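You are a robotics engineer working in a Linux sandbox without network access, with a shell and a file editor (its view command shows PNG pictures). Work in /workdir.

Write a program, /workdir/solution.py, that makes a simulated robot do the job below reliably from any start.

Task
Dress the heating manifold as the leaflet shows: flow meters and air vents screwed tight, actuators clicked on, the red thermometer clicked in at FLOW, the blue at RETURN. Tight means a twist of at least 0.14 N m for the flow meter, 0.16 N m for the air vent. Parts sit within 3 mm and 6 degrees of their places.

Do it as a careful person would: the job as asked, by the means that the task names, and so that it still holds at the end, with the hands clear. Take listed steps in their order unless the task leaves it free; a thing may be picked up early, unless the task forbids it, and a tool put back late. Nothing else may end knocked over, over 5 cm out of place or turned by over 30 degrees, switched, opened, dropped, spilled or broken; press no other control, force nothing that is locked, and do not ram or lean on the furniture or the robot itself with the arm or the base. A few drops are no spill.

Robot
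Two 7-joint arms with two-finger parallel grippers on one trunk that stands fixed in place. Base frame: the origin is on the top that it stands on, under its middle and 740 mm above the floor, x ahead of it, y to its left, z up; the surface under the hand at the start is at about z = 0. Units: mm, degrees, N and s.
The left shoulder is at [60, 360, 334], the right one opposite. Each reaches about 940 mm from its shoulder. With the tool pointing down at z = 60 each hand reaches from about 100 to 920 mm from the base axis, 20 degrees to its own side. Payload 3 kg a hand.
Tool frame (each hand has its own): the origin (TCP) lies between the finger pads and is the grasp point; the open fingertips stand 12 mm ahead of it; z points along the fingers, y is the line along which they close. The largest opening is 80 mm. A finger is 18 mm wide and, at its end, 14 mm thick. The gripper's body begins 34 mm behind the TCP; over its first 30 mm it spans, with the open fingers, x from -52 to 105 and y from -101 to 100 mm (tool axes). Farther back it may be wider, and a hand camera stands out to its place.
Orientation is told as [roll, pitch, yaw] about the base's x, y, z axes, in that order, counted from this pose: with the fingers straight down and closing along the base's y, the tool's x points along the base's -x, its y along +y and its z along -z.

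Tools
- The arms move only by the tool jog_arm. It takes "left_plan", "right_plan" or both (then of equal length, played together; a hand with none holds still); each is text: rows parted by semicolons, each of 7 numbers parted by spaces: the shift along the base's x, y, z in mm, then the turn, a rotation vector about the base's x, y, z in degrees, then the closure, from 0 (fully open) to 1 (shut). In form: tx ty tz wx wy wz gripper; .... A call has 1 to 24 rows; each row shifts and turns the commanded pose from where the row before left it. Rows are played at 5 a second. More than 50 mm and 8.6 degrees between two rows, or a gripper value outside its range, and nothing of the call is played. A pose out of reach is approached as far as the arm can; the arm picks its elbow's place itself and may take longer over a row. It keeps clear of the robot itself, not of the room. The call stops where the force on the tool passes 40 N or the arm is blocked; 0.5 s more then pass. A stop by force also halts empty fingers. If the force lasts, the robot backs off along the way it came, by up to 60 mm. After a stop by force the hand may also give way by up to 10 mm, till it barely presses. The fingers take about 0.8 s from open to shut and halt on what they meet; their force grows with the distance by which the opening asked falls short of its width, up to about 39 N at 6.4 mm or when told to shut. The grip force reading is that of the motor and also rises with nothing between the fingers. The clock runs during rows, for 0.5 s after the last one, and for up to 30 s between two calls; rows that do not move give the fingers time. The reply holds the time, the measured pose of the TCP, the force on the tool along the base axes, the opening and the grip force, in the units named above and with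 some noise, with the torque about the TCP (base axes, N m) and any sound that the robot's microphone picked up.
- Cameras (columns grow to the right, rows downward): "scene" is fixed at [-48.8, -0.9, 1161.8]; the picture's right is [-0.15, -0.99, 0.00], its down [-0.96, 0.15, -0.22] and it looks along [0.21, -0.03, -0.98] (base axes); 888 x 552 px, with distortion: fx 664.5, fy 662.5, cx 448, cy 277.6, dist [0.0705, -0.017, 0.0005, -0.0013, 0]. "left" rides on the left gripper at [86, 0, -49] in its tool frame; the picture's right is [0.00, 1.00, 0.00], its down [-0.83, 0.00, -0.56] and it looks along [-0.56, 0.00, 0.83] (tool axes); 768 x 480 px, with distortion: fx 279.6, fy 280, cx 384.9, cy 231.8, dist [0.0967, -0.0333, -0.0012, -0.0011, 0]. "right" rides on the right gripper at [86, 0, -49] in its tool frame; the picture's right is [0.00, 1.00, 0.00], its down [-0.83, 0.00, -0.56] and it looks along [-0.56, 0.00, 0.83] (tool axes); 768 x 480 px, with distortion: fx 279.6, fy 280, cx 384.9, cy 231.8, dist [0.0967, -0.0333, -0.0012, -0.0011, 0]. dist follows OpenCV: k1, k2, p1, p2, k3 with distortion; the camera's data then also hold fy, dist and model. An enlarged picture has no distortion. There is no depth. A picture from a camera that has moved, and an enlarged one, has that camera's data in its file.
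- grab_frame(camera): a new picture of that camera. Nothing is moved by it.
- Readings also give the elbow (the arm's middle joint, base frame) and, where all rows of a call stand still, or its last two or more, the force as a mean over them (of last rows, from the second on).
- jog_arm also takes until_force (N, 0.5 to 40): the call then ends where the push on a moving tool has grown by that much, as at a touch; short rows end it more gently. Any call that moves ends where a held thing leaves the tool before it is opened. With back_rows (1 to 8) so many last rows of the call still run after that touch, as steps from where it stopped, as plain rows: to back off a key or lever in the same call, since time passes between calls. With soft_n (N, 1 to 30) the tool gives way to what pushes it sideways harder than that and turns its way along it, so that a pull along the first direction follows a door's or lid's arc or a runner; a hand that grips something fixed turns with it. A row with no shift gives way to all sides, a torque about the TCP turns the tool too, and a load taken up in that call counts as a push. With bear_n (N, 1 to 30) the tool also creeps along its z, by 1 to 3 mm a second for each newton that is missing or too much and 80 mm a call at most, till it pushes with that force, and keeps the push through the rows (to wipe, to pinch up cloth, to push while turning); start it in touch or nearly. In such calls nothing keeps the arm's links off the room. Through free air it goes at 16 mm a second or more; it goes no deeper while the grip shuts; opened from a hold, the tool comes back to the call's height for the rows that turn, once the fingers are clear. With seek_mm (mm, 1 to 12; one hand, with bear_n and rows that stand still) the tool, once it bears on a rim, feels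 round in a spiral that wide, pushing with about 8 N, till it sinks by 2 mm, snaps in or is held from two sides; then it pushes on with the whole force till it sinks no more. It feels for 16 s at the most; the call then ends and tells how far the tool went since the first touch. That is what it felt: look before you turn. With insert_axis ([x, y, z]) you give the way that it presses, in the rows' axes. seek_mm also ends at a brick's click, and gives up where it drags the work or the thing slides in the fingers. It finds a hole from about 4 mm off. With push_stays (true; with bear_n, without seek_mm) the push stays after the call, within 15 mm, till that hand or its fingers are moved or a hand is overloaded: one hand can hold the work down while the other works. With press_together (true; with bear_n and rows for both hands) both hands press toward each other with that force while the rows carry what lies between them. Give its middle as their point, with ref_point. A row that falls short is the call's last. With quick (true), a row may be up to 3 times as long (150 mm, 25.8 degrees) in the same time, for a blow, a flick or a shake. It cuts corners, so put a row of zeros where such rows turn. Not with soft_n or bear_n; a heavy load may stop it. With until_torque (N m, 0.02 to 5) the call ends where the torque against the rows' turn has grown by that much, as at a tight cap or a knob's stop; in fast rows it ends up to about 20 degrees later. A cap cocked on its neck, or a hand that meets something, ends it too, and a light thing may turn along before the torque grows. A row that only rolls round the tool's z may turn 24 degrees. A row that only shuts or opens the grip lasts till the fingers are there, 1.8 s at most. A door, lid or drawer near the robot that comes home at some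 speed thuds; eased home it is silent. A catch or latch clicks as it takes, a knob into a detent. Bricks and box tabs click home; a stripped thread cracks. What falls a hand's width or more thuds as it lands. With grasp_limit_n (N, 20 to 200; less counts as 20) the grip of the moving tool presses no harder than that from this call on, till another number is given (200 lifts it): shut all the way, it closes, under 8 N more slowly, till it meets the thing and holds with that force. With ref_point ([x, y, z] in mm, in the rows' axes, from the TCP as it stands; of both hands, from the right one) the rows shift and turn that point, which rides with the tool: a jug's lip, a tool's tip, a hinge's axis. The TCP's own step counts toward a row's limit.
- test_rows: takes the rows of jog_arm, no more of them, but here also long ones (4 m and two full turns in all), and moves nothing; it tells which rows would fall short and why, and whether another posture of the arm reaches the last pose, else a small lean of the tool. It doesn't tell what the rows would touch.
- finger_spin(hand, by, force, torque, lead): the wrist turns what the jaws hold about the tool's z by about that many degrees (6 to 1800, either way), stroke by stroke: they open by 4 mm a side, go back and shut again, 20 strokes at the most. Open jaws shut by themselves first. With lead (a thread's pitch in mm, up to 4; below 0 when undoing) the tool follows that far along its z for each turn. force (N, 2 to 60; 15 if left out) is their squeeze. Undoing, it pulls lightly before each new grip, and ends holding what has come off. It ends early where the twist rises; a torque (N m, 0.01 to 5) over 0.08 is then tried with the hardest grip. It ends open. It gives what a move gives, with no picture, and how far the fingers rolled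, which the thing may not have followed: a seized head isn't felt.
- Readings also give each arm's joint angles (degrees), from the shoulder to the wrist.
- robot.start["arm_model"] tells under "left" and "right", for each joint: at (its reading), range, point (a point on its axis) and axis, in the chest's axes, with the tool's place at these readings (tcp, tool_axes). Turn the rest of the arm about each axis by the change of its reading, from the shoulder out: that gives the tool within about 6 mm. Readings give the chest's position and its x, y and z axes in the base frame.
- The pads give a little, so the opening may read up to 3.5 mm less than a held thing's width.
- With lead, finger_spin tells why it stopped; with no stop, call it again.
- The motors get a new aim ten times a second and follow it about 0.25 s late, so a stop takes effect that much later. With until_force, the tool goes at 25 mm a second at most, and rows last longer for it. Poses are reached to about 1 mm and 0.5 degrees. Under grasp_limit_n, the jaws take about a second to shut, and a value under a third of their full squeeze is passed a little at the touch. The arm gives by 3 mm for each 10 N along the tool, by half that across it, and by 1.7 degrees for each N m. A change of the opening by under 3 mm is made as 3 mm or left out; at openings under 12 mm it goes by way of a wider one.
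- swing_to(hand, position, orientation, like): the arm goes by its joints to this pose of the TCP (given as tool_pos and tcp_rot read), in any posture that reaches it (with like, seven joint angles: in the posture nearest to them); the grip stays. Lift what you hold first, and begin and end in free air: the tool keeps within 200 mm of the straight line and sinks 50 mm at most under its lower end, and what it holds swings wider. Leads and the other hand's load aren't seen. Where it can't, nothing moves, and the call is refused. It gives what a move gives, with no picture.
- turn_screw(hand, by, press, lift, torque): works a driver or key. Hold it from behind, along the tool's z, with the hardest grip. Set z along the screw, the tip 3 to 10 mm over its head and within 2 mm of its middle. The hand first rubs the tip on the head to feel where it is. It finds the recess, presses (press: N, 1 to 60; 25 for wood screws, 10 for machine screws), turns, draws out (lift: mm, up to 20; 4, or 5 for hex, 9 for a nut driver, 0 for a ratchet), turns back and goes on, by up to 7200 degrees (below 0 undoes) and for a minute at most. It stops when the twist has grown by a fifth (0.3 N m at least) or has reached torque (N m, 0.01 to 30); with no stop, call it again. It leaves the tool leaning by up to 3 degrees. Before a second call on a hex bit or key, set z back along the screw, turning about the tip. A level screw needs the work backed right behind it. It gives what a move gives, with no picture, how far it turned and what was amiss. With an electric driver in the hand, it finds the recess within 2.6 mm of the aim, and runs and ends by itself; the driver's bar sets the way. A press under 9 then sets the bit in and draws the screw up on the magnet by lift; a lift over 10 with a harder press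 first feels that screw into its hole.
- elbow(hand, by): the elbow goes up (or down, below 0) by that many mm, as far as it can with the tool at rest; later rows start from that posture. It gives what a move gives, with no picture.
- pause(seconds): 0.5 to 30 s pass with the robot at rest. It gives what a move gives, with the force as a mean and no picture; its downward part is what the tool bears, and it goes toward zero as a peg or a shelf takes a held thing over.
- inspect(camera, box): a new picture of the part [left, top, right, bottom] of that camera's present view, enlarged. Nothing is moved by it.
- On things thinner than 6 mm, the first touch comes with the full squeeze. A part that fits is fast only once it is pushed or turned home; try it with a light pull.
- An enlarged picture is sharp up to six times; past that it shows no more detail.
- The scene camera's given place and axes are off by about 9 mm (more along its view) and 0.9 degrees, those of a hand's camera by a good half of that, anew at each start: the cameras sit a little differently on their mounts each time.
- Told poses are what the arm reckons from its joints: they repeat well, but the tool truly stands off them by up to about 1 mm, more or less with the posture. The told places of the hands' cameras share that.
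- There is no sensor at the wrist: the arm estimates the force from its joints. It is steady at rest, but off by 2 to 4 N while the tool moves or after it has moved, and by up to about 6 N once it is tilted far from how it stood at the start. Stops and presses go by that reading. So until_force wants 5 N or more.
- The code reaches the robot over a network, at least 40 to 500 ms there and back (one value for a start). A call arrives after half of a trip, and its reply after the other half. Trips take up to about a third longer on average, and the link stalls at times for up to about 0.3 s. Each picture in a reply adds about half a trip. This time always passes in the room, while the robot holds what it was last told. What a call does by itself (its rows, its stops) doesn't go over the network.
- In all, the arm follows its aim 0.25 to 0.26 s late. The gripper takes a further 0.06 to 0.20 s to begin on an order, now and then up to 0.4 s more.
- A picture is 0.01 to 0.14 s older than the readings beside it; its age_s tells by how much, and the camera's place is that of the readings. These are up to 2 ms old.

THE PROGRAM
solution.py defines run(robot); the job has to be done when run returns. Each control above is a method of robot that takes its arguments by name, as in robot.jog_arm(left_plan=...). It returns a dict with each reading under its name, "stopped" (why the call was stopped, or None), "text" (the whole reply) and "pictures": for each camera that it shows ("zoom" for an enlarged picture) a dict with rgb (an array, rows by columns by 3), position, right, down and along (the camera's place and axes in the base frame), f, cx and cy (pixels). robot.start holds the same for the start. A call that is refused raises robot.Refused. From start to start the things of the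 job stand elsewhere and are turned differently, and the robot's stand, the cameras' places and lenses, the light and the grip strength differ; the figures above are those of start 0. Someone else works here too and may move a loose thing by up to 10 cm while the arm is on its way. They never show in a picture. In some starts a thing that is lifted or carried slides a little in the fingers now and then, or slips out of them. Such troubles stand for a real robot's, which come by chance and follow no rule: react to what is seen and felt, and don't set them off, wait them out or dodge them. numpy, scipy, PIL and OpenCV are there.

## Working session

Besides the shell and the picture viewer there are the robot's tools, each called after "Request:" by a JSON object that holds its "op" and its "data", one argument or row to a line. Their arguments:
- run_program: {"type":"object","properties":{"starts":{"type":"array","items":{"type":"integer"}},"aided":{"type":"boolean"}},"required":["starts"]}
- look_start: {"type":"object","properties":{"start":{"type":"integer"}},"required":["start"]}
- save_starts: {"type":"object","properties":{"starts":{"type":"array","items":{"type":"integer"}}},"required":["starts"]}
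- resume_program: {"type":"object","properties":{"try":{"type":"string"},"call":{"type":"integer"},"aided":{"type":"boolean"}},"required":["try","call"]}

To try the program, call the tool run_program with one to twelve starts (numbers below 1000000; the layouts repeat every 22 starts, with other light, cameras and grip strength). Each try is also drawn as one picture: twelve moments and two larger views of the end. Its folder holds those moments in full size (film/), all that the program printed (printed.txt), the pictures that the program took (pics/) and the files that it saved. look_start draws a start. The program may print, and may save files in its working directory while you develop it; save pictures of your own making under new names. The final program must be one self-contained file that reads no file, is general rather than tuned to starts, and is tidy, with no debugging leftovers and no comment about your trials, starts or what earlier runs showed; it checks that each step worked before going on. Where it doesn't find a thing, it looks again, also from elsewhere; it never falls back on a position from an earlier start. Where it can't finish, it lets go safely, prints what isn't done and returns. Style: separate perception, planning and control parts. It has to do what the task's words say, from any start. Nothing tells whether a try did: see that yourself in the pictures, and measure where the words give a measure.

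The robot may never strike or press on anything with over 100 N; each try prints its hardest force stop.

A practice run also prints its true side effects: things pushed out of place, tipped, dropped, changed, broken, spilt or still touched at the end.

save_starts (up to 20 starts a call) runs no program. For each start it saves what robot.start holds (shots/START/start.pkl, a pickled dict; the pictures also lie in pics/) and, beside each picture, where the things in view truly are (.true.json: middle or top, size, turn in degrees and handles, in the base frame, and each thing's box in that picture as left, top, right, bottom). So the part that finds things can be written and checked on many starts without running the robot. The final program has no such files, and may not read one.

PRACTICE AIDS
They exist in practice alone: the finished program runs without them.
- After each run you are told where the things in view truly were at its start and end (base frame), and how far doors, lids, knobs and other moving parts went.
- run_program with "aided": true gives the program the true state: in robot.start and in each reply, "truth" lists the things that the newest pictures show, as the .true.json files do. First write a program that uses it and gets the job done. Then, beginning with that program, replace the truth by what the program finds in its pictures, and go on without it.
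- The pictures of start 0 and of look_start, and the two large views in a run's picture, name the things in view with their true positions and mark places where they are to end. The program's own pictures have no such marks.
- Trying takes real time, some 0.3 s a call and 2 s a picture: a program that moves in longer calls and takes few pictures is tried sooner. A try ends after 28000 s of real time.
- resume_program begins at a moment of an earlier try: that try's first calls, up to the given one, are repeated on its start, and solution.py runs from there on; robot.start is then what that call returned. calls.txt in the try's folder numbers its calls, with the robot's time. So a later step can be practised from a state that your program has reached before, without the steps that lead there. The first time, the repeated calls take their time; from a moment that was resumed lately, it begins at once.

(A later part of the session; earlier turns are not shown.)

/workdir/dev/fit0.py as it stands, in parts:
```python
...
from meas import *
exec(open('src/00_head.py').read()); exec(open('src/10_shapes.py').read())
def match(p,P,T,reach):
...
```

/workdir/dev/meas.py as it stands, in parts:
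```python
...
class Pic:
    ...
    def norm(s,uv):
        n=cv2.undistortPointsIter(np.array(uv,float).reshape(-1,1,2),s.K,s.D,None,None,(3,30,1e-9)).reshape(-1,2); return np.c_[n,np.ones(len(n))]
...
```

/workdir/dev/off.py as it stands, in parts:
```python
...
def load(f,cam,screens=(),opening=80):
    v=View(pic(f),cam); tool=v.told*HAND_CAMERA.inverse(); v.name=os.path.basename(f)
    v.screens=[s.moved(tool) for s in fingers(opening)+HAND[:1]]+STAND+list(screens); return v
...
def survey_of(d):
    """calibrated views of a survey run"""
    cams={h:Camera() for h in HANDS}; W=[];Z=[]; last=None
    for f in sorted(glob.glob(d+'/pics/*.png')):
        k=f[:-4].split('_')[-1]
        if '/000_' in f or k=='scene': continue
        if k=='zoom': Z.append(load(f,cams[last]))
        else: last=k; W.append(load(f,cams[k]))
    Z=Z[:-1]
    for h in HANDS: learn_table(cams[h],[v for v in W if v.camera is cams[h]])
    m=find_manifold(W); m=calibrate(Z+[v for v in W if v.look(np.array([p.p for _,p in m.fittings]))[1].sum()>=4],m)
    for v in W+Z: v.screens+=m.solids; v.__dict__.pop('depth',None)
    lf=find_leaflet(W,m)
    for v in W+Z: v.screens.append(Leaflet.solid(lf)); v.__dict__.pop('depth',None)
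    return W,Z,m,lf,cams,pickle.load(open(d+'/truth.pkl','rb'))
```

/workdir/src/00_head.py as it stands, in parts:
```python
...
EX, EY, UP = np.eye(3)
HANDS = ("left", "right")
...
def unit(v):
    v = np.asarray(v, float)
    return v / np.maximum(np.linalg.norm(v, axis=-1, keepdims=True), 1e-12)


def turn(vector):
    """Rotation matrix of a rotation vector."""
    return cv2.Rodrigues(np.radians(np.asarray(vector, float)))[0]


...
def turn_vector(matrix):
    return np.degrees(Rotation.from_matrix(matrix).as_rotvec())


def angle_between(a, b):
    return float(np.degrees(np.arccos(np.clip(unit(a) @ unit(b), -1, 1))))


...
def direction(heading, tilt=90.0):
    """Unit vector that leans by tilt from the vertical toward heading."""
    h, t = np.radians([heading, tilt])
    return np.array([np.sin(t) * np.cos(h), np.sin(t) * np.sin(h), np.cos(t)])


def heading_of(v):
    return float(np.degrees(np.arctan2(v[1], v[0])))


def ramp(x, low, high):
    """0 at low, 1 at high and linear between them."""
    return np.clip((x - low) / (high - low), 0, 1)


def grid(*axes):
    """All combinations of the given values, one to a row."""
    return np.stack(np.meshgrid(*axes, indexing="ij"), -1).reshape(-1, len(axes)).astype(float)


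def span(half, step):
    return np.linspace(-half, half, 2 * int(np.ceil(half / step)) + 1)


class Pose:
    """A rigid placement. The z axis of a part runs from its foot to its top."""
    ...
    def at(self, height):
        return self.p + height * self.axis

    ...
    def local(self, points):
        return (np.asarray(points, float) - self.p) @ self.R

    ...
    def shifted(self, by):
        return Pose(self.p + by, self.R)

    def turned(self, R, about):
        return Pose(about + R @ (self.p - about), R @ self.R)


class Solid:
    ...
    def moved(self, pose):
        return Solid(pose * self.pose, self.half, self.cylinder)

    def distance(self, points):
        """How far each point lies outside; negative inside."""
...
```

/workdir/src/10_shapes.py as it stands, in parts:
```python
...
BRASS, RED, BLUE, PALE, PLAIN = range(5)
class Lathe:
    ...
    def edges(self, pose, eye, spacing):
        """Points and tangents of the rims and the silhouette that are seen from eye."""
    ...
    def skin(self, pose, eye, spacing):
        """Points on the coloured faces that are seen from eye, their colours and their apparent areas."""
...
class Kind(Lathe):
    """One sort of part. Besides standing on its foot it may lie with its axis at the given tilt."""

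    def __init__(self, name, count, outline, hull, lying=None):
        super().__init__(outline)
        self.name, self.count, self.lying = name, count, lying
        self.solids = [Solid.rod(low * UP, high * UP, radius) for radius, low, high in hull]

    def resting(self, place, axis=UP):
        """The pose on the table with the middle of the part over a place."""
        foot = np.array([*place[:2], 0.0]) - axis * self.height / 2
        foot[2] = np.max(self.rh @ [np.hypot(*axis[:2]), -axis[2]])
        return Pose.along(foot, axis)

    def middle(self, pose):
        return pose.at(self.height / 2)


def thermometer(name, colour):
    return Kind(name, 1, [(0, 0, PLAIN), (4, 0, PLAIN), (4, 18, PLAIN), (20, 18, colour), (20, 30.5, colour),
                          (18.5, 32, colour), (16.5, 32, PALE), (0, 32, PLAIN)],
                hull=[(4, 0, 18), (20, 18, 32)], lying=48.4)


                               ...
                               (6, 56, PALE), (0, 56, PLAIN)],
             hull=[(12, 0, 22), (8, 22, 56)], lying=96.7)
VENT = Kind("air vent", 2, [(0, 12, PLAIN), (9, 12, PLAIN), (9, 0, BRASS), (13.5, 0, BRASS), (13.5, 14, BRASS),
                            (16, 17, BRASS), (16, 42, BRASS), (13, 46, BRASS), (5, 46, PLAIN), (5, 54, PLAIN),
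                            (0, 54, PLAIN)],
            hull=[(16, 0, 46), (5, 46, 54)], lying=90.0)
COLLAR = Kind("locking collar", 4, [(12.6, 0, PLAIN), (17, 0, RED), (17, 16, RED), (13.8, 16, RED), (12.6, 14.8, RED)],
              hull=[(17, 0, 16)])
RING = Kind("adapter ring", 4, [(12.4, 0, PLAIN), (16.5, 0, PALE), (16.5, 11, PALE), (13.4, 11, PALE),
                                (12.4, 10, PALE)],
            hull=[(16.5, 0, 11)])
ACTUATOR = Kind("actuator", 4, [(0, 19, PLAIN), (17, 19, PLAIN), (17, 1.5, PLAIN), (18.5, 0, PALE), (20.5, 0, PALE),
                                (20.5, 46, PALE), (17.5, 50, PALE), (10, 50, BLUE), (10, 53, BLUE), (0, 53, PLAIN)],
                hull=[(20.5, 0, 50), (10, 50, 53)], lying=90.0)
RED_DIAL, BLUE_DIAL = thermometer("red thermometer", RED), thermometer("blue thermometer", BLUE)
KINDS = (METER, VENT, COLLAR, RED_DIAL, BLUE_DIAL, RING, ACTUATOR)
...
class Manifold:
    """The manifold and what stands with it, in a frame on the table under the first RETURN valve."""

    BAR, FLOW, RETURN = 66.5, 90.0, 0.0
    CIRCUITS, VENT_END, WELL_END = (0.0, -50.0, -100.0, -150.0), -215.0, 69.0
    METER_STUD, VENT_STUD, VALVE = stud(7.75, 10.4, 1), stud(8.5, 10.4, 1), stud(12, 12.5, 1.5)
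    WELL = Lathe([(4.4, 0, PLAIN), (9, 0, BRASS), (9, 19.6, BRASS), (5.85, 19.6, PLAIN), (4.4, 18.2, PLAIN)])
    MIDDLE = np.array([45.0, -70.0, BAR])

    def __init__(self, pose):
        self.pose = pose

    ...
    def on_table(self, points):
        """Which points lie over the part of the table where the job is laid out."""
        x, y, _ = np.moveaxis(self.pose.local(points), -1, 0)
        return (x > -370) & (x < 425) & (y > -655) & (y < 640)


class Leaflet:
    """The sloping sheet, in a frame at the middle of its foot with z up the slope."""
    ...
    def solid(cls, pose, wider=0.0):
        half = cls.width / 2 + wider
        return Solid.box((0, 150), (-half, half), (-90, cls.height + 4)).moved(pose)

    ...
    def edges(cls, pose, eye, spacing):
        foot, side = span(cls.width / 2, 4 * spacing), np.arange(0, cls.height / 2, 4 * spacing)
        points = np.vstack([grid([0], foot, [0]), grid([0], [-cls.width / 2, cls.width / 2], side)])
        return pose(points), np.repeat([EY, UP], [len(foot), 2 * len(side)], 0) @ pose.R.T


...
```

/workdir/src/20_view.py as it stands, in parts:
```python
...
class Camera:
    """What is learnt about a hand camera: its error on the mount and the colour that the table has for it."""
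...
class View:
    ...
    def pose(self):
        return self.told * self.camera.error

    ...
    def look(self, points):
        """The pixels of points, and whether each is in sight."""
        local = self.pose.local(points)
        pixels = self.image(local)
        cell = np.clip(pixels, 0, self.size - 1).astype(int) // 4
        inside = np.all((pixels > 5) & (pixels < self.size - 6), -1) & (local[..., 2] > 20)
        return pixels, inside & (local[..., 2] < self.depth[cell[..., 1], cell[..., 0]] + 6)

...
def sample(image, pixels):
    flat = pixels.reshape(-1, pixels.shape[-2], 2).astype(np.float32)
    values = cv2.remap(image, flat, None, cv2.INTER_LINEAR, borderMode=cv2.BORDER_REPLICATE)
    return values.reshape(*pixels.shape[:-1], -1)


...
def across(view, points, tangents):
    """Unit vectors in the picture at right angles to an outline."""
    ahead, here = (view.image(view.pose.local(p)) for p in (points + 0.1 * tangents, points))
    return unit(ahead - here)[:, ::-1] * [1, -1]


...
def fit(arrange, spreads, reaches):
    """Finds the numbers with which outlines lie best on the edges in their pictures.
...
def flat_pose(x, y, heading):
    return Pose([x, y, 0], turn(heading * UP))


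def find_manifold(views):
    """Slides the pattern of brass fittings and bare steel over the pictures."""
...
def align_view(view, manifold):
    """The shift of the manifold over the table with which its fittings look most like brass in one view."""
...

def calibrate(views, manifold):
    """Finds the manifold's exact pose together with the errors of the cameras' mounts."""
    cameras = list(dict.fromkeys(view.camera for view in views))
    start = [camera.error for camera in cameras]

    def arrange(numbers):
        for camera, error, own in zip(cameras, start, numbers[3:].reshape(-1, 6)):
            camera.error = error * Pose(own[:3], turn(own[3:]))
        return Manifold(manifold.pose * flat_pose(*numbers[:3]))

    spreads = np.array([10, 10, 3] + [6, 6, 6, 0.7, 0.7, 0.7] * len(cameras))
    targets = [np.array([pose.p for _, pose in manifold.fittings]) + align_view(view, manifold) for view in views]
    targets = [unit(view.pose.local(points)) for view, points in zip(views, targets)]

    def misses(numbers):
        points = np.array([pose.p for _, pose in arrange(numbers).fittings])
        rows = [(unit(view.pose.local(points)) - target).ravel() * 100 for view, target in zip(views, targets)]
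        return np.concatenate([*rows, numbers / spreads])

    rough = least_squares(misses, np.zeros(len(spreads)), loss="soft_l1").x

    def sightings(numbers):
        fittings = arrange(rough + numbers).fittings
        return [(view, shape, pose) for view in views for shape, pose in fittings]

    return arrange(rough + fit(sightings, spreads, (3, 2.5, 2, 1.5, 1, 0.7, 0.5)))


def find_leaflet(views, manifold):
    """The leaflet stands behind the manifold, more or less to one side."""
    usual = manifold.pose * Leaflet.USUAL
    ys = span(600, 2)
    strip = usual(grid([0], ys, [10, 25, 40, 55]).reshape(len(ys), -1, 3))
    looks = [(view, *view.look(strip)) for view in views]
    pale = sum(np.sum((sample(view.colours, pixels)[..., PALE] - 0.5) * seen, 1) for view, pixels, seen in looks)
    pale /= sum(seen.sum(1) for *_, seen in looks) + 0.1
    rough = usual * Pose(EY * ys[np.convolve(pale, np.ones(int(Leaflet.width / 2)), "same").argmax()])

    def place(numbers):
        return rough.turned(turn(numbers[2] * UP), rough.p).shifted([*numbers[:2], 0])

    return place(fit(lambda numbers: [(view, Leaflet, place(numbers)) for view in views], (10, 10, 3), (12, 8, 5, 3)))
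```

View /workdir/v/m.png

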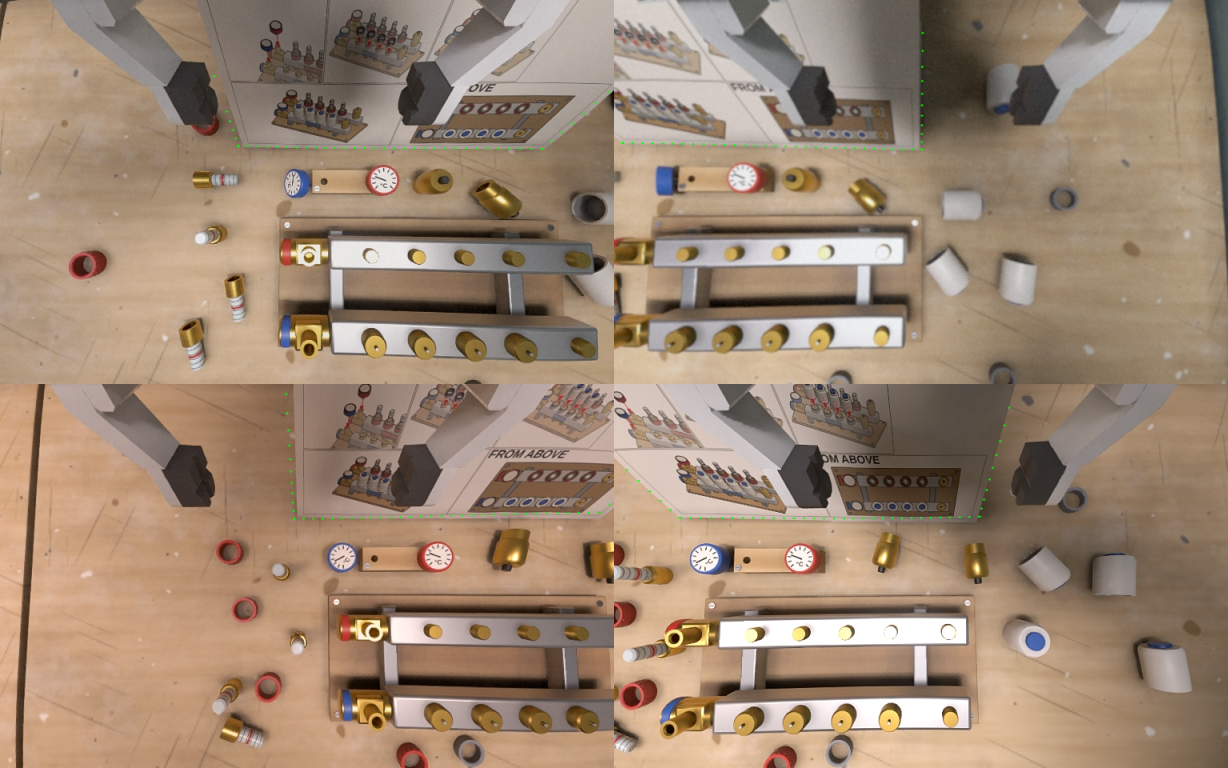

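```bash
cd /workdir && python3 - <<'E'
s=open('src/20_view.py').read()
a=s.index('def calibrate('); b=s.index('def find_leaflet')
s=s[:a]+'''def calibrate(camera, views, manifold):
    """Finds the error of one camera's mount together with the manifold's exact pose."""
    feet = np.array([pose.p for _, pose in manifold.fittings])
    views = [view for view in views if view.look(feet + 10 * UP)[1].sum() >= 4]
    targets = [unit(view.pose.local(feet + align_view(view, manifold))) for view in views]
    spreads = np.array([10, 10, 3, 6, 6, 6, 0.7, 0.7, 0.7])

    def arrange(numbers):
        camera.error = Pose(numbers[3:6], turn(numbers[6:]))
        return Manifold(manifold.pose * flat_pose(*numbers[:3]))

    def misses(numbers):
        points = np.array([pose.p for _, pose in arrange(numbers).fittings])
        rows = [(unit(view.pose.local(points)) - target).ravel() * 100 for view, target in zip(views, targets)]
        return np.concatenate([*rows, numbers / spreads])

    rough = least_squares(misses, np.zeros(len(spreads)), loss="soft_l1").x

    def sightings(numbers):
        fittings = arrange(rough + numbers).fittings
        return [(view, shape, pose) for view in views for shape, pose in fittings]

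    return arrange(rough + fit(sightings, spreads, (3, 2.5, 2, 1.5, 1, 0.7, 0.7)))


'''+s[b:]
open('src/20_view.py','w').write(s)
s=open('dev/off.py').read()
a=s.index("    m=find_manifold(W); m=calib"); b=s.index("    for v in W+Z: v.screens+=m.solids")
s=s[:a]+'''    m0=find_manifold(W); ms={h:calibrate(c,[v for v in W+Z if v.camera is c],m0) for h,c in cams.items()}
    for h in HANDS: cams[h].m=ms[h]
    a,b=ms.values(); m=Manifold(Pose((a.pose.p+b.pose.p)/2,turn(UP*(heading_of(a.pose.R[:,0]+b.pose.R[:,0])))))
'''+s[b:]
open('dev/off.py','w').write(s)
E
cat > /tmp/t.py <<'E'
exec(open('/workdir/dev/off.py').read())
for d in sorted(glob.glob('runs/019_*')):
    t=time.time(); W,Z,m,lf,cams,T=survey_of(d)
    for c in cams.values():
      m=c.m; print(d,m.pose.p,heading_of(m.pose.R[:,0]),np.r_[c.error.p,turn_vector(c.error.R)]); R=[]
      for v in W+Z:
        F=[(s,p) for s,p in m.fittings if v.look(p.at(10)[None])[1][0]]
        if len(F)>3 and v.camera is c: R.append(fit(lambda x:[(v,s,p.shifted(x[:3])) for s,p in F],[3,3,3],(1.5,1,.7,.5)))
      print(np.array(R).T)
E
python3 /tmp/t.py
```

```text
runs/019_start20 [284.39 -65.62   0.  ] 0.037171682754914295 [ 1.03  0.73  0.23 -0.42 -0.03 -0.12]
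[[ 0.14  0.09  0.13 -0.31  0.08 -0.08  0.05  0.16  0.    0.06]
 [-0.17  0.08 -0.3  -0.04  0.02 -0.15  0.19  0.15 -0.11 -0.  ]
 [-0.19 -0.   -0.27 -0.18 -0.34 -0.18 -0.08 -0.12  0.09  0.09]]
runs/019_start20 [284.03 -63.13   0.  ] 0.0982810105194403 [ 0.72  0.98 -5.49 -0.08  0.25 -0.22]
[[-0.18  0.3   0.07 -0.22  0.23  0.09 -0.15  0.02]
 [-0.45 -0.41  0.35 -0.16 -0.01  0.16 -0.07  0.18]
 [ 0.53  0.42 -1.02 -0.69 -0.34  0.13 -0.09  0.39]]
runs/019_start3 [285.26 134.66   0.  ] 0.09517618477465205 [-1.09 -0.29 -2.62  0.02 -0.03  0.11]
[[-0.04 -0.13  0.1  -0.12  0.08  0.07 -0.03  0.07]
 [-0.27 -0.54  0.09 -0.05  0.1   0.15 -0.08 -0.03]
 [-0.16 -0.5  -0.41 -0.2  -0.07 -0.01 -0.04  0.11]]
runs/019_start3 [284.02 134.62   0.  ] 0.039791233495554246 [ 0.29  0.48 -1.05 -0.11  0.31  0.57]
[[-0.16  0.34  0.14 -0.34  0.06  0.08  0.09  0.04  0.01 -0.02]
 [ 0.26  0.44 -0.24  0.06  0.03 -0.07  0.13  0.17 -0.03  0.01]
 [-0.37 -0.32 -0.08 -0.42 -0.22 -0.34  0.17  0.13 -0.19  0.2 ]]
```

Request:
{"op": "run_program", "data": {
  "starts": [1,5,8,9,10,13,14,16],
  "aided": true
}}

```text
start 1: the program ran to its end; ended at 56 s after 55 calls; force stops 0; side effects: none; picture: runs/020_start1/film.png
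truly, at the start (base frame, mm): locking collar middle [25.0, 125.0, 8.0], turned -104.0 degrees; adapter ring middle [82.0, -138.0, 6.0], turned 173.0 degrees; locking collar middle [465.0, 212.0, 8.0], turned 6.0 degrees; adapter ring middle [122.0, -250.0, 6.0], turned -98.0 degrees; locking collar middle [139.0, -134.0, 8.0], turned 20.0 degrees; locking collar middle [338.0, 180.0, 8.0], turned 162.0 degrees; adapter ring middle [379.0, -490.0, 6.0], turned -24.0 degrees; flow meter middle [294.0, 88.0, 28.0], turned -110.0 degrees; valve actuator middle [216.0, -391.0, 27.0], turned -85.0 degrees; flow meter middle [257.0, 192.0, 11.0], turned 107.0 degrees; valve actuator middle [292.0, -433.0, 27.0], turned -96.0 degrees; flow meter middle [227.0, 86.0, 11.0], turned 178.0 degrees; valve actuator middle [381.0, -388.0, 21.0], turned -18.0 degrees; flow meter middle [354.0, 107.0, 11.0], turned 92.0 degrees; valve actuator middle [503.0, -399.0, 21.0], turned 28.0 degrees; air vent middle [404.0, -194.0, 27.0], turned -75.0 degrees
truly, at the end (base frame, mm): locking collar middle [25.0, 125.0, 8.0], turned -104.0 degrees; adapter ring middle [82.0, -138.0, 6.0], turned 173.0 degrees; locking collar middle [465.0, 212.0, 8.0], turned 6.0 degrees; adapter ring middle [122.0, -250.0, 6.0], turned -98.0 degrees; locking collar middle [139.0, -134.0, 8.0], turned 20.0 degrees; adapter ring middle [108.0, -496.0, 6.0], turned -86.0 degrees; locking collar middle [338.0, 180.0, 8.0], turned 162.0 degrees; adapter ring middle [379.0, -490.0, 6.0], turned -24.0 degrees; flow meter middle [294.0, 88.0, 28.0], turned -110.0 degrees; valve actuator middle [216.0, -391.0, 27.0], turned -85.0 degrees; flow meter middle [257.0, 192.0, 11.0], turned 107.0 degrees; valve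 actuator middle [292.0, -433.0, 27.0], turned -96.0 degrees; flow meter middle [227.0, 86.0, 11.0], turned 178.0 degrees; valve actuator middle [381.0, -388.0, 21.0], turned -18.0 degrees; flow meter middle [354.0, 107.0, 11.0], turned 92.0 degrees; valve actuator middle [503.0, -399.0, 21.0], turned 28.0 degrees
14 6 37 2

start 5: the program ran to its end; ended at 56 s after 51 calls; force stops 0; side effects: none; picture: runs/020_start5/film.png
truly, at the start (base frame, mm): locking collar middle [77.0, 241.0, 8.0], turned 19.0 degrees; adapter ring middle [190.0, -63.0, 6.0], turned 35.0 degrees; locking collar middle [214.0, 336.0, 8.0], turned -160.0 degrees; adapter ring middle [213.0, -248.0, 6.0], turned 145.0 degrees; locking collar middle [561.0, 159.0, 8.0], turned -147.0 degrees; adapter ring middle [454.0, -496.0, 6.0], turned 129.0 degrees; locking collar middle [174.0, 107.0, 8.0], turned 153.0 degrees; flow meter middle [365.0, 119.0, 11.0], turned -28.0 degrees; valve actuator middle [236.0, -361.0, 21.0], turned 171.0 degrees; flow meter middle [363.0, 265.0, 11.0], turned 68.0 degrees; valve actuator middle [328.0, -356.0, 21.0], turned -165.0 degrees; flow meter middle [336.0, 192.0, 28.0], turned -56.0 degrees; valve actuator middle [411.0, -312.0, 27.0], turned -90.0 degrees; flow meter middle [547.0, 230.0, 11.0], turned 148.0 degrees; valve actuator middle [333.0, -519.0, 21.0], turned 109.0 degrees; air vent middle [487.0, -130.0, 27.0], turned -85.0 degrees
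truly, at the end (base frame, mm): locking collar middle [77.0, 241.0, 8.0], turned 19.0 degrees; adapter ring middle [190.0, -63.0, 6.0], turned 35.0 degrees; locking collar middle [214.0, 336.0, 8.0], turned -160.0 degrees; adapter ring middle [213.0, -248.0, 6.0], turned 145.0 degrees; locking collar middle [561.0, 159.0, 8.0], turned -147.0 degrees; adapter ring middle [454.0, -496.0, 6.0], turned 129.0 degrees; locking collar middle [174.0, 107.0, 8.0], turned 153.0 degrees; adapter ring middle [124.0, -491.0, 6.0], turned 126.0 degrees; flow meter middle [365.0, 119.0, 11.0], turned -28.0 degrees; valve actuator middle [236.0, -361.0, 21.0], turned 171.0 degrees; flow meter middle [363.0, 265.0, 11.0], turned 68.0 degrees; valve actuator middle [328.0, -356.0, 21.0], turned -165.0 degrees; flow meter middle [336.0, 192.0, 28.0], turned -56.0 degrees; valve actuator middle [411.0, -312.0, 27.0], turned -90.0 degrees; flow meter middle [547.0, 230.0, 11.0], turned 148.0 degrees; valve actuator middle [333.0, -519.0, 21.0], turned 109.0 degrees
14 6 37 2

start 8: the program ran to its end; ended at 53 s after 53 calls; force stops 0; side effects: none; picture: runs/020_start8/film.png
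truly, at the start (base frame, mm): locking collar middle [120.0, 132.0, 8.0], turned 84.0 degrees; adapter ring middle [225.0, -61.0, 6.0], turned 168.0 degrees; locking collar middle [550.0, 304.0, 8.0], turned 42.0 degrees; adapter ring middle [435.0, -443.0, 6.0], turned -132.0 degrees; locking collar middle [235.0, 202.0, 8.0], turned 121.0 degrees; adapter ring middle [135.0, -67.0, 6.0], turned -110.0 degrees; locking collar middle [246.0, 277.0, 8.0], turned -53.0 degrees; adapter ring middle [193.0, -260.0, 6.0], turned -132.0 degrees; flow meter middle [378.0, 179.0, 11.0], turned 74.0 degrees; valve actuator middle [304.0, -326.0, 27.0], turned -67.0 degrees; flow meter middle [323.0, 225.0, 11.0], turned -57.0 degrees; valve actuator middle [317.0, -440.0, 21.0], turned -152.0 degrees; flow meter middle [463.0, 206.0, 11.0], turned 22.0 degrees; valve actuator middle [455.0, -277.0, 21.0], turned 136.0 degrees; flow meter middle [321.0, 309.0, 11.0], turned -42.0 degrees; valve actuator middle [473.0, -377.0, 21.0], turned 56.0 degrees
truly, at the end (base frame, mm): locking collar middle [120.0, 132.0, 8.0], turned 84.0 degrees; adapter ring middle [225.0, -61.0, 6.0], turned 168.0 degrees; locking collar middle [550.0, 304.0, 8.0], turned 42.0 degrees; adapter ring middle [435.0, -443.0, 6.0], turned -132.0 degrees; locking collar middle [235.0, 202.0, 8.0], turned 121.0 degrees; adapter ring middle [135.0, -67.0, 6.0], turned -110.0 degrees; locking collar middle [246.0, 277.0, 8.0], turned -53.0 degrees; adapter ring middle [193.0, -260.0, 6.0], turned -132.0 degrees; flow meter middle [378.0, 179.0, 11.0], turned 74.0 degrees; valve actuator middle [304.0, -326.0, 27.0], turned -67.0 degrees; flow meter middle [323.0, 225.0, 11.0], turned -57.0 degrees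; valve actuator middle [317.0, -440.0, 21.0], turned -152.0 degrees; flow meter middle [463.0, 206.0, 11.0], turned 22.0 degrees; valve actuator middle [455.0, -277.0, 21.0], turned 136.0 degrees; flow meter middle [321.0, 309.0, 11.0], turned -42.0 degrees; valve actuator middle [473.0, -377.0, 21.0], turned 56.0 degrees
14 6 38 2

start 9: the program ran to its end; ended at 75 s after 53 calls; force stops 0; side effects: none; picture: runs/020_start9/film.png
truly, at the start (base frame, mm): locking collar middle [308.0, 180.0, 8.0], turned 156.0 degrees; adapter ring middle [203.0, -209.0, 6.0], turned -110.0 degrees; locking collar middle [233.0, 95.0, 8.0], turned -107.0 degrees; adapter ring middle [197.0, -307.0, 6.0], turned -46.0 degrees; locking collar middle [123.0, -160.0, 8.0], turned -178.0 degrees; adapter ring middle [461.0, -555.0, 6.0], turned -45.0 degrees; locking collar middle [116.0, 143.0, 8.0], turned 131.0 degrees; adapter ring middle [256.0, -379.0, 6.0], turned -109.0 degrees; flow meter middle [408.0, 139.0, 11.0], turned 162.0 degrees; valve actuator middle [377.0, -384.0, 27.0], turned -95.0 degrees; flow meter middle [304.0, 239.0, 11.0], turned 155.0 degrees; valve actuator middle [364.0, -500.0, 21.0], turned 140.0 degrees; flow meter middle [357.0, 88.0, 28.0], turned -72.0 degrees; valve actuator middle [450.0, -373.0, 21.0], turned -135.0 degrees; flow meter middle [421.0, 235.0, 11.0], turned -141.0 degrees; valve actuator middle [498.0, -468.0, 21.0], turned -30.0 degrees
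truly, at the end (base frame, mm): locking collar middle [308.0, 180.0, 8.0], turned 156.0 degrees; adapter ring middle [203.0, -209.0, 6.0], turned -110.0 degrees; locking collar middle [233.0, 95.0, 8.0], turned -107.0 degrees; adapter ring middle [197.0, -307.0, 6.0], turned -46.0 degrees; locking collar middle [123.0, -160.0, 8.0], turned -178.0 degrees; adapter ring middle [461.0, -555.0, 6.0], turned -45.0 degrees; locking collar middle [116.0, 143.0, 8.0], turned 131.0 degrees; adapter ring middle [256.0, -379.0, 6.0], turned -109.0 degrees; flow meter middle [408.0, 139.0, 11.0], turned 162.0 degrees; valve actuator middle [377.0, -384.0, 27.0], turned -95.0 degrees; flow meter middle [304.0, 239.0, 11.0], turned 155.0 degrees; valve actuator middle [364.0, -500.0, 21.0], turned 140.0 degrees; flow meter middle [357.0, 88.0, 28.0], turned -72.0 degrees; valve actuator middle [450.0, -373.0, 21.0], turned -135.0 degrees; flow meter middle [421.0, 235.0, 11.0], turned -141.0 degrees; valve actuator middle [498.0, -468.0, 21.0], turned -30.0 degrees
14 6 42 2

start 10: the program ran to its end; ended at 54 s after 52 calls; force stops 0; side effects: none; picture: runs/020_start10/film.png
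truly, at the start (base frame, mm): locking collar middle [410.0, 419.0, 8.0], turned 73.0 degrees; adapter ring middle [87.0, -141.0, 6.0], turned -89.0 degrees; locking collar middle [366.0, 307.0, 8.0], turned -44.0 degrees; adapter ring middle [198.0, -161.0, 6.0], turned 115.0 degrees; locking collar middle [169.0, 144.0, 8.0], turned -19.0 degrees; adapter ring middle [537.0, -270.0, 6.0], turned 67.0 degrees; locking collar middle [606.0, 339.0, 8.0], turned -25.0 degrees; adapter ring middle [374.0, -190.0, 6.0], turned -24.0 degrees; flow meter middle [283.0, 266.0, 11.0], turned -31.0 degrees; valve actuator middle [262.0, -210.0, 27.0], turned -87.0 degrees; flow meter middle [184.0, 412.0, 11.0], turned 141.0 degrees; valve actuator middle [291.0, -279.0, 21.0], turned -129.0 degrees; flow meter middle [424.0, 292.0, 28.0], turned -96.0 degrees; valve actuator middle [454.0, -214.0, 27.0], turned -89.0 degrees; flow meter middle [330.0, 389.0, 11.0], turned 74.0 degrees; valve actuator middle [417.0, -283.0, 21.0], turned 6.0 degrees
truly, at the end (base frame, mm): locking collar middle [410.0, 419.0, 8.0], turned 73.0 degrees; adapter ring middle [87.0, -141.0, 6.0], turned -89.0 degrees; locking collar middle [366.0, 307.0, 8.0], turned -44.0 degrees; adapter ring middle [198.0, -161.0, 6.0], turned 115.0 degrees; locking collar middle [169.0, 144.0, 8.0], turned -19.0 degrees; adapter ring middle [537.0, -270.0, 6.0], turned 67.0 degrees; locking collar middle [606.0, 339.0, 8.0], turned -25.0 degrees; adapter ring middle [374.0, -190.0, 6.0], turned -24.0 degrees; flow meter middle [283.0, 266.0, 11.0], turned -31.0 degrees; valve actuator middle [262.0, -210.0, 27.0], turned -87.0 degrees; flow meter middle [184.0, 412.0, 11.0], turned 141.0 degrees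; valve actuator middle [291.0, -279.0, 21.0], turned -129.0 degrees; flow meter middle [424.0, 292.0, 28.0], turned -96.0 degrees; valve actuator middle [454.0, -214.0, 27.0], turned -89.0 degrees; flow meter middle [330.0, 389.0, 11.0], turned 74.0 degrees; valve actuator middle [417.0, -283.0, 21.0], turned 6.0 degrees
14 6 37 2

start 13: the program ran to its end; ended at 72 s after 53 calls; force stops 0; side effects: none; picture: runs/020_start13/film.png
truly, at the start (base frame, mm): locking collar middle [519.0, 155.0, 8.0], turned 54.0 degrees; adapter ring middle [190.0, -126.0, 6.0], turned -121.0 degrees; locking collar middle [166.0, 118.0, 8.0], turned 14.0 degrees; adapter ring middle [350.0, -395.0, 6.0], turned -12.0 degrees; locking collar middle [139.0, 29.0, 8.0], turned -14.0 degrees; adapter ring middle [183.0, -284.0, 6.0], turned -168.0 degrees; locking collar middle [326.0, 248.0, 8.0], turned -135.0 degrees; adapter ring middle [236.0, -554.0, 6.0], turned -62.0 degrees; flow meter middle [442.0, 90.0, 28.0], turned -94.0 degrees; valve actuator middle [290.0, -395.0, 27.0], turned -88.0 degrees; flow meter middle [290.0, 137.0, 11.0], turned 134.0 degrees; valve actuator middle [348.0, -497.0, 21.0], turned -158.0 degrees; flow meter middle [379.0, 132.0, 11.0], turned -95.0 degrees; valve actuator middle [582.0, -438.0, 21.0], turned 128.0 degrees; flow meter middle [446.0, 230.0, 11.0], turned -53.0 degrees; valve actuator middle [452.0, -493.0, 21.0], turned -74.0 degrees
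truly, at the end (base frame, mm): locking collar middle [519.0, 155.0, 8.0], turned 54.0 degrees; adapter ring middle [190.0, -126.0, 6.0], turned -121.0 degrees; locking collar middle [166.0, 118.0, 8.0], turned 14.0 degrees; adapter ring middle [350.0, -395.0, 6.0], turned -12.0 degrees; locking collar middle [139.0, 29.0, 8.0], turned -14.0 degrees; adapter ring middle [183.0, -284.0, 6.0], turned -168.0 degrees; locking collar middle [326.0, 248.0, 8.0], turned -135.0 degrees; adapter ring middle [236.0, -554.0, 6.0], turned -62.0 degrees; flow meter middle [442.0, 90.0, 28.0], turned -94.0 degrees; valve actuator middle [290.0, -395.0, 27.0], turned -88.0 degrees; flow meter middle [290.0, 137.0, 11.0], turned 134.0 degrees; valve actuator middle [348.0, -497.0, 21.0], turned -158.0 degrees; flow meter middle [379.0, 132.0, 11.0], turned -95.0 degrees; valve actuator middle [582.0, -438.0, 21.0], turned 128.0 degrees; flow meter middle [446.0, 230.0, 11.0], turned -53.0 degrees; valve actuator middle [452.0, -493.0, 21.0], turned -74.0 degrees
14 6 42 2

start 14: the program ran to its end; ended at 56 s after 53 calls; force stops 0; side effects: none; picture: runs/020_start14/film.png
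truly, at the start (base frame, mm): adapter ring middle [168.0, -118.0, 6.0], turned 8.0 degrees; locking collar middle [519.0, 111.0, 8.0], turned -174.0 degrees; adapter ring middle [145.0, -234.0, 6.0], turned 155.0 degrees; locking collar middle [91.0, -113.0, 8.0], turned 34.0 degrees; adapter ring middle [180.0, -179.0, 6.0], turned -1.0 degrees; locking collar middle [203.0, 24.0, 8.0], turned -78.0 degrees; flow meter middle [141.0, 99.0, 11.0], turned -147.0 degrees; valve actuator middle [304.0, -401.0, 21.0], turned 37.0 degrees; flow meter middle [226.0, 177.0, 11.0], turned -138.0 degrees; valve actuator middle [376.0, -551.0, 21.0], turned -167.0 degrees; flow meter middle [403.0, 71.0, 11.0], turned -43.0 degrees; valve actuator middle [397.0, -377.0, 27.0], turned -80.0 degrees; flow meter middle [389.0, 175.0, 28.0], turned -86.0 degrees; valve actuator middle [445.0, -455.0, 21.0], turned -179.0 degrees; air vent middle [492.0, -163.0, 27.0], turned -95.0 degrees; red thermometer middle [465.0, -93.0, 22.0], turned -90.0 degrees
truly, at the end (base frame, mm): locking collar middle [402.0, 248.0, 8.0], turned -14.0 degrees; adapter ring middle [168.0, -118.0, 6.0], turned 8.0 degrees; locking collar middle [519.0, 111.0, 8.0], turned -174.0 degrees; adapter ring middle [145.0, -234.0, 6.0], turned 155.0 degrees; locking collar middle [91.0, -113.0, 8.0], turned 34.0 degrees; adapter ring middle [180.0, -179.0, 6.0], turned -1.0 degrees; locking collar middle [203.0, 24.0, 8.0], turned -78.0 degrees; adapter ring middle [186.0, -449.0, 6.0], turned -43.0 degrees; flow meter middle [141.0, 99.0, 11.0], turned -147.0 degrees; valve actuator middle [304.0, -401.0, 21.0], turned 37.0 degrees; flow meter middle [226.0, 177.0, 11.0], turned -138.0 degrees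; valve actuator middle [376.0, -551.0, 21.0], turned -167.0 degrees; flow meter middle [403.0, 71.0, 11.0], turned -43.0 degrees; valve actuator middle [397.0, -377.0, 27.0], turned -80.0 degrees; flow meter middle [389.0, 175.0, 28.0], turned -86.0 degrees; valve actuator middle [445.0, -455.0, 21.0], turned -179.0 degrees
14 6 39 2

start 16: the program ran to its end; ended at 48 s after 51 calls; force stops 0; side effects: none; picture: runs/020_start16/film.png
truly, at the start (base frame, mm): adapter ring middle [181.0, -201.0, 6.0], turned 83.0 degrees; locking collar middle [432.0, 395.0, 8.0], turned -5.0 degrees; locking collar middle [569.0, 246.0, 8.0], turned 64.0 degrees; adapter ring middle [412.0, -242.0, 6.0], turned -142.0 degrees; adapter ring middle [174.0, -385.0, 6.0], turned 55.0 degrees; flow meter middle [298.0, 246.0, 28.0], turned -65.0 degrees; valve actuator middle [316.0, -278.0, 21.0], turned -160.0 degrees; flow meter middle [438.0, 294.0, 11.0], turned 28.0 degrees; valve actuator middle [358.0, -357.0, 27.0], turned -107.0 degrees; flow meter middle [427.0, 159.0, 11.0], turned 157.0 degrees; valve actuator middle [527.0, -332.0, 21.0], turned 111.0 degrees; flow meter middle [458.0, 238.0, 11.0], turned 42.0 degrees; valve actuator middle [439.0, -421.0, 21.0], turned 14.0 degrees; air vent middle [476.0, -101.0, 27.0], turned -89.0 degrees; red thermometer middle [465.0, 7.0, 22.0], turned -90.0 degrees; air vent middle [457.0, -166.0, 27.0], turned -97.0 degrees
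truly, at the end (base frame, mm): locking collar middle [182.0, -34.0, 8.0], turned -76.0 degrees; adapter ring middle [181.0, -201.0, 6.0], turned 83.0 degrees; locking collar middle [432.0, 395.0, 8.0], turned -5.0 degrees; adapter ring middle [62.0, -239.0, 6.0], turned 33.0 degrees; locking collar middle [569.0, 246.0, 8.0], turned 64.0 degrees; adapter ring middle [412.0, -242.0, 6.0], turned -142.0 degrees; locking collar middle [109.0, 242.0, 8.0], turned 115.0 degrees; adapter ring middle [174.0, -385.0, 6.0], turned 55.0 degrees; flow meter middle [298.0, 246.0, 28.0], turned -65.0 degrees; valve actuator middle [316.0, -278.0, 21.0], turned -160.0 degrees; flow meter middle [438.0, 294.0, 11.0], turned 28.0 degrees; valve actuator middle [358.0, -357.0, 27.0], turned -107.0 degrees; flow meter middle [427.0, 159.0, 11.0], turned 157.0 degrees; valve actuator middle [527.0, -332.0, 21.0], turned 111.0 degrees; flow meter middle [458.0, 238.0, 11.0], turned 42.0 degrees; valve actuator middle [439.0, -421.0, 21.0], turned 14.0 degrees
14 6 36 2
```

```bash
cd /workdir && python3 - <<'E'
s=open('src/10_shapes.py').read()
s=s.replace('''    """One sort of part. Besides standing on its foot it may lie with its axis at the given tilt."""

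    def __init__(self, name, count, outline, hull, lying=None):
        super().__init__(outline)
        self.name, self.count, self.lying = name, count, lying
''','''    """One sort of part. Besides standing on its foot it may lie with its axis at the given tilt.
    It is searched for by its mark: a colour and the height at which there is most of it."""

    def __init__(self, name, count, outline, hull, mark, lying=None):
        super().__init__(outline)
        self.name, self.count, self.mark, self.lying = name, count, mark, lying
''')
s=s.replace("(20, 18, 32)], lying=48.4)","(20, 18, 32)], mark=(colour, 28), lying=48.4)")
s=s.replace("(8, 22, 56)], lying=96.7)","(8, 22, 56)], mark=(BRASS, 11), lying=96.7)")
s=s.replace("(5, 46, 54)], lying=90.0)","(5, 46, 54)], mark=(BRASS, 24), lying=90.0)")
s=s.replace("hull=[(17, 0, 16)])","hull=[(17, 0, 16)], mark=(RED, 12))")
s=s.replace("hull=[(16.5, 0, 11)])","hull=[(16.5, 0, 11)], mark=(PALE, 8))")
s=s.replace("(10, 50, 53)], lying=90.0)","(10, 50, 53)], mark=(PALE, 25), lying=90.0)")
open('src/10_shapes.py','w').write(s)
E
cat > src/30_find.py <<'E'
def likeness(view, kind, pose, shifts=np.zeros((1, 3)), tolerance=0.7):
    """For each shift of a pose: how well the picture shows the part there (0 to 1), and how much of it is in sight."""
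    scale = view.scale(kind.middle(pose))
    points, colours, areas = kind.skin(pose, view.pose.p, 3.5)
    pixels, seen = view.look(points + shifts[:, None])
    agree = np.take_along_axis(sample(view.colours, pixels), colours[None, :, None], 2)[..., 0]
    weights = seen * areas / np.sqrt(np.bincount(colours, areas))[colours]
    colour = np.sum(agree * weights, 1) / (weights.sum(1) + 1e-6)
    in_sight = seen @ areas / areas.sum()

    points, tangents = kind.edges(pose, view.pose.p, 3.5)
    pixels, seen = view.look(points + shifts[:, None])
    blur = max(tolerance * scale, 1.0)
    normals = across(view, points, tangents) * 1.3 * blur
    tones = view.tones(blur * 0.8)
    over, along = (np.linalg.norm(sample(tones, pixels + way) - sample(tones, pixels - way), axis=2)
                   for way in (normals, normals[:, ::-1] * [1, -1]))
    edge = np.sum(ramp(over - 2 * along, 0.01, 0.1) * seen, 1) / (seen.sum(1) + 1e-6)
    return np.sqrt(colour * edge), in_sight


def best_views(views, kind, pose, count):
    """The views that show most of a part, and show it largest."""
    probes = pose(grid([-kind.radius, kind.radius], [-kind.radius, kind.radius], [0.3, 0.9]) * [0.7, 0.7, kind.height])
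    merits = []
    for view in views:
        steep = unit(view.pose.p - pose.p)[2]
        merits.append(view.look(probes)[1].mean() ** 3 * view.scale(pose.p) * ramp(steep, 0.2, 0.8))
    return [views[i] for i in np.argsort(merits)[::-1][:count] if merits[i] > 0.25 * max(merits) > 0]


def judge(views, kind, pose, shifts=np.zeros((1, 3)), tolerance=0.7):
    """The likeness over several views, for each shift."""
    if not views:
        return np.zeros(len(shifts))
    scores, weights = np.moveaxis([likeness(view, kind, pose, shifts, tolerance) for view in views], 1, 0)
    return np.sum(scores * weights ** 2, 0) / np.maximum(np.sum(weights ** 2, 0), 0.3)


def refine(views, shape, pose, spreads, reaches, frame=np.eye(3)):
    """Fits a pose to the pictures. The spreads are those of its shift and its turn, in the axes of frame."""
    middle = pose.at(shape.height / 2)

    def place(numbers):
        return pose.turned(turn(frame @ numbers[3:]), middle).shifted(frame @ numbers[:3])

    return place(fit(lambda numbers: [(view, shape, place(numbers)) for view in views], spreads, reaches))


def refine_resting(views, kind, pose, reaches=(2.5, 1.8, 1.2, 0.8)):
    loose = 8.0 if 20 < angle_between(pose.axis, UP) < 70 else 0.4
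    return refine(views, kind, pose, (4, 4, 0.4 + loose / 4, loose, loose, 10), reaches)


def colour_peaks(views, colour, level, size, cells):
    """The cells over which the views agree most on a colour at some height."""
    total, count = np.zeros((2, *cells.shape[:2]), np.float32)
    for view in views:
        pixels, seen = view.look(cells + level * UP)
        total += sample(view.colours, pixels)[..., colour] * seen
        count += seen
    pitch = np.linalg.norm(cells[0, 0] - cells[0, 1])
    share = cv2.GaussianBlur(total / np.maximum(count, 1), (0, 0), 0.75 * size / pitch)
    return cells[(share >= cv2.dilate(share, np.ones((7, 7)))) & (share > 0.08)]


def rests(kind, manifold):
    """The ways in which a part may rest, each as its poses over the origin for all headings."""
    ways = [[kind.resting(np.zeros(2))]]
    if kind in (RED_DIAL, BLUE_DIAL):
        ways = [[Pose(manifold.RACKED * UP)]]
    if kind.lying:
        ways.append([kind.resting(np.zeros(2), direction(heading, kind.lying)) for heading in range(0, 360, 15)])
    return ways


def guesses(views, kind, manifold, cells):
    """Rough poses of what might be parts of a kind."""
    colour, height = kind.mark
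    shifts = grid(span(8, 2), span(8, 2), [0])
    for poses in rests(kind, manifold):
        for peak in colour_peaks(views, colour, poses[0].at(height)[2], kind.radius, cells):
            placed = [pose.shifted(peak - pose.at(height) * [1, 1, 0]) for pose in poses]
            chosen = best_views(views, kind, placed[0], 2)
            if judge(chosen, kind, placed[0], shifts, 2.0).max() < 0.15:
                continue
            scores = np.array([judge(chosen, kind, pose, shifts, 1.5) for pose in placed])
            best = scores.max(1)
            for i in np.argsort(best)[::-1]:
                if best[i] > max(0.3, 0.8 * best.max()) and best[i] >= max(best[i - 1], best[(i + 1) % len(best)]):
                    yield placed[i].shifted(shifts[scores[i].argmax()])


def overlap(kind, pose, other_kind, other_pose):
    core = pose(np.outer(np.linspace(0.2, 0.8, 4) * kind.height, UP))
    return min(solid.moved(other_pose).distance(core).min() for solid in other_kind.solids) < 6


def find_parts(views, manifold, kinds, middle, reach, least=0.45):
    """Lists (score, kind, pose) for the loose parts near a place, the surest first."""
    xs, ys = (middle[i] + span(reach[i], 3) for i in range(2))
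    cells = grid(xs, ys, [0]).reshape(len(xs), len(ys), 3)
    found = []
    for kind in kinds:
        for pose in guesses(views, kind, manifold, cells):
            if manifold.on_table(pose.p):
                chosen = best_views(views, kind, pose, 4)
                pose = refine_resting(chosen, kind, pose)
                found.append((float(judge(chosen, kind, pose)[0]), kind, pose))
    kept = []
    for score, kind, pose in sorted(found, key=lambda entry: -entry[0]):
        if score > least and not any(overlap(kind, pose, *entry[1:]) for entry in kept):
            kept.append((score, kind, pose))
    return kept


E
sed -i 's/    BAR, FLOW, RETURN = 66.5, 90.0, 0.0/    BAR, RACKED, FLOW, RETURN = 66.5, 6.0, 90.0, 0.0/' src/10_shapes.py
cat >> dev/off.py <<'E'
def cached(d):
    f='/tmp/cache_'+os.path.basename(d)+'.pkl'
    if not os.path.exists(f):
        W,Z,m,lf,cams,T=survey_of(d); pickle.dump(([(v.name,[h for h in HANDS if cams[h] is v.camera][0]) for v in W+Z],len(W),(m.pose.p,m.pose.R),(lf.p,lf.R),{h:(c.error.p,c.error.R,c.table) for h,c in cams.items()},T),open(f,'wb'))
    names,n,m,lf,cs,T=pickle.load(open(f,'rb')); m=Manifold(Pose(*m)); lf=Pose(*lf); cams={h:Camera() for h in HANDS}
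    for h,c in cams.items(): c.error=Pose(*cs[h][:2]); c.table=cs[h][2]
    V=[load(d+'/pics/'+k,cams[h],m.solids+[Leaflet.solid(lf)]) for k,h in names]
    return V[:n],V[n:],m,lf,cams,T
SURVEYS=sorted(glob.glob('/workdir/runs/019_*')+glob.glob('/workdir/runs/020_*'))
def truth_error(kind,pose,T):
    c=[t for t in T if kind.name in t['name']]
    if not c: return None
    t=min(c,key=lambda t:np.linalg.norm(kind.middle(pose)-t['centre'])); d=kind.middle(pose)-t['centre']
    return d,angle_between(pose.axis,direction(t['yaw'],t['tilt']))
E
cat > dev/eval_find.py <<'E'
exec(open('/workdir/dev/off.py').read())
from multiprocessing import Pool
def one(d):
    W,Z,m,lf,cams,T=cached(d); t=time.time()
    F=find_parts(W+Z,m,KINDS,m.pose([30,-10,0]),(400,650),.3); o=f'{os.path.basename(d)} {time.time()-t:.0f}s leaflet {m.pose.local(lf.p)[:2].round()} '
    keep=[]
    for k in KINDS:
        L=[f for f in F if f[1] is k]; o+=' | '+k.name.split()[-1 if 'ther' not in k.name else 0][:4]
        for i,(s,_,p) in enumerate(L):
            e=truth_error(k,p,T); bad=e and k not in (VENT,) and (np.linalg.norm(e[0])>3 or e[1]>5)
            o+=(' %d' if i<k.count else ' (%d)')%(s*100)+('!%d,%d'%(np.linalg.norm(e[0]),e[1]) if bad and i<k.count else '')+('t%d'%angle_between(p.axis,UP) if 'ther' in k.name else '')
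            if i<k.count: keep.append((k.name,p.p,p.R))
        if len(L)<k.count: o+=' MISSING'
    pickle.dump(keep,open('/tmp/found_'+os.path.basename(d)+'.pkl','wb'))
    return o
cv2.setNumThreads(1)
with Pool(2) as p:
    for o in p.imap(one,[d for d in SURVEYS if len(sys.argv)<2 or d.split('start')[1] in sys.argv]): print(o,flush=True)
E
OMP_NUM_THREADS=1 OPENBLAS_NUM_THREADS=1 python3 dev/eval_find.py
```

```text
019_start20 21s leaflet [233. -44.]  | mete 78 78 76 70 | vent 77 72 | coll 95 95 92 89 | red 63t0 | blue 81t49 | ring 83 76 73 66 (38) (36) | actu 73!6,145 68!1,51 68!0,42 68!0,48 (53) (47) (47) (47) (42) (37) (31)
019_start3 21s leaflet [245. -57.]  | mete 79 79 77 73 | vent 73 72 | coll 95 95 95 95 | red 64!4,0t0 | blue 53t46 | ring 85 76 76 75 (35) (32) | actu 75!1,49 75!1,47 73!0,47 72 (54) (49) (49) (43) (38) (37) (35) (35)
020_start1 23s leaflet [245. -45.]  | mete 79 77 76!0,47 73 | vent 86 82 | coll 93 92 92 91 | red 62t43 | blue 49t47 | ring 83 80 71 68 (47) (34) (32) | actu 81!0,48 75!1,47 73 71 (54) (51) (46) (43) (41) (40) (37) (36) (36) (34) (31) (30)
020_start10 21s leaflet [237. -75.]  | mete 76 76 74 73 | vent 79 72 | coll 95 94 93 92 | red 90t0 | blue 88t0 | ring 80 77 70 65 (50) (30) | actu 82!360,89 77!0,48 77!1,48 71 (64) (56) (46) (45) (39) (37) (35) (34) (31)
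020_start13 23s leaflet [235. -89.]  | mete 80 80 76 76 | vent 80 68 | coll 94 94 94 93 | red 71t39 | blue 84t47 | ring 84 78 77 72 (52) (43) (30) | actu 81!1,48 74 73!1,48 72!1,48 (64) (54) (42) (41) (36) (35) (34) (33) (32)
020_start14 24s leaflet [ 244. -113.]  | mete 75 71 65 51!4,15 | vent 86 81 | coll 92 91 91 91 | red 68!14,41t41 | blue 61t0 | ring 78 74 73 71 (51) (30) | actu 74 73!1,48 73!1,49 73!1,49 (57) (57) (56) (40) (39) (36) (33) (31) (31) (30)
020_start16 22s leaflet [238. -93.]  | mete 82!0,48 77!0,48 73 64 | vent 87 82 | coll 96 94 93 93 | red 70!17,42t42 | blue 87t0 | ring 80 79 75 39!5,0 | actu 81!1,48 76!0,48 71 70!1,48 (51) (42) (40) (37) (36) (35) (32) (30) (30) (30)
020_start5 23s leaflet [241. -90.]  | mete 79 74 72 71 | vent 79 73 | coll 95 93 91 87 | red 58t49 | blue 66t0 | ring 87 81 73 70 (30) | actu 75!1,49 72 72!1,47 65!722,58 (63) (55) (42) (41) (34) (32) (32) (30) (30)
020_start8 20s leaflet [249. -88.]  | mete 76!1,48 72 71 71 | vent 85 70 | coll 94 94 93 93 | red 67t0 | blue 50t0 | ring 87 85 73 70 (38) | actu 77!1,48 73!1,48 73!1,49 71 (53) (47) (45) (40) (31) (30) (30)
020_start9 21s leaflet [236. -75.]  | mete 73 69 65 65 | vent 87 77 | coll 92 92 91 91 | red 74t40 | blue 53t43 | ring 87 81 76 73 (39) (33) (30) | actu 78!1,49 75 75!0,48 73!0,49 (62) (57) (49) (44) (38) (37) (36) (35) (30)
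```

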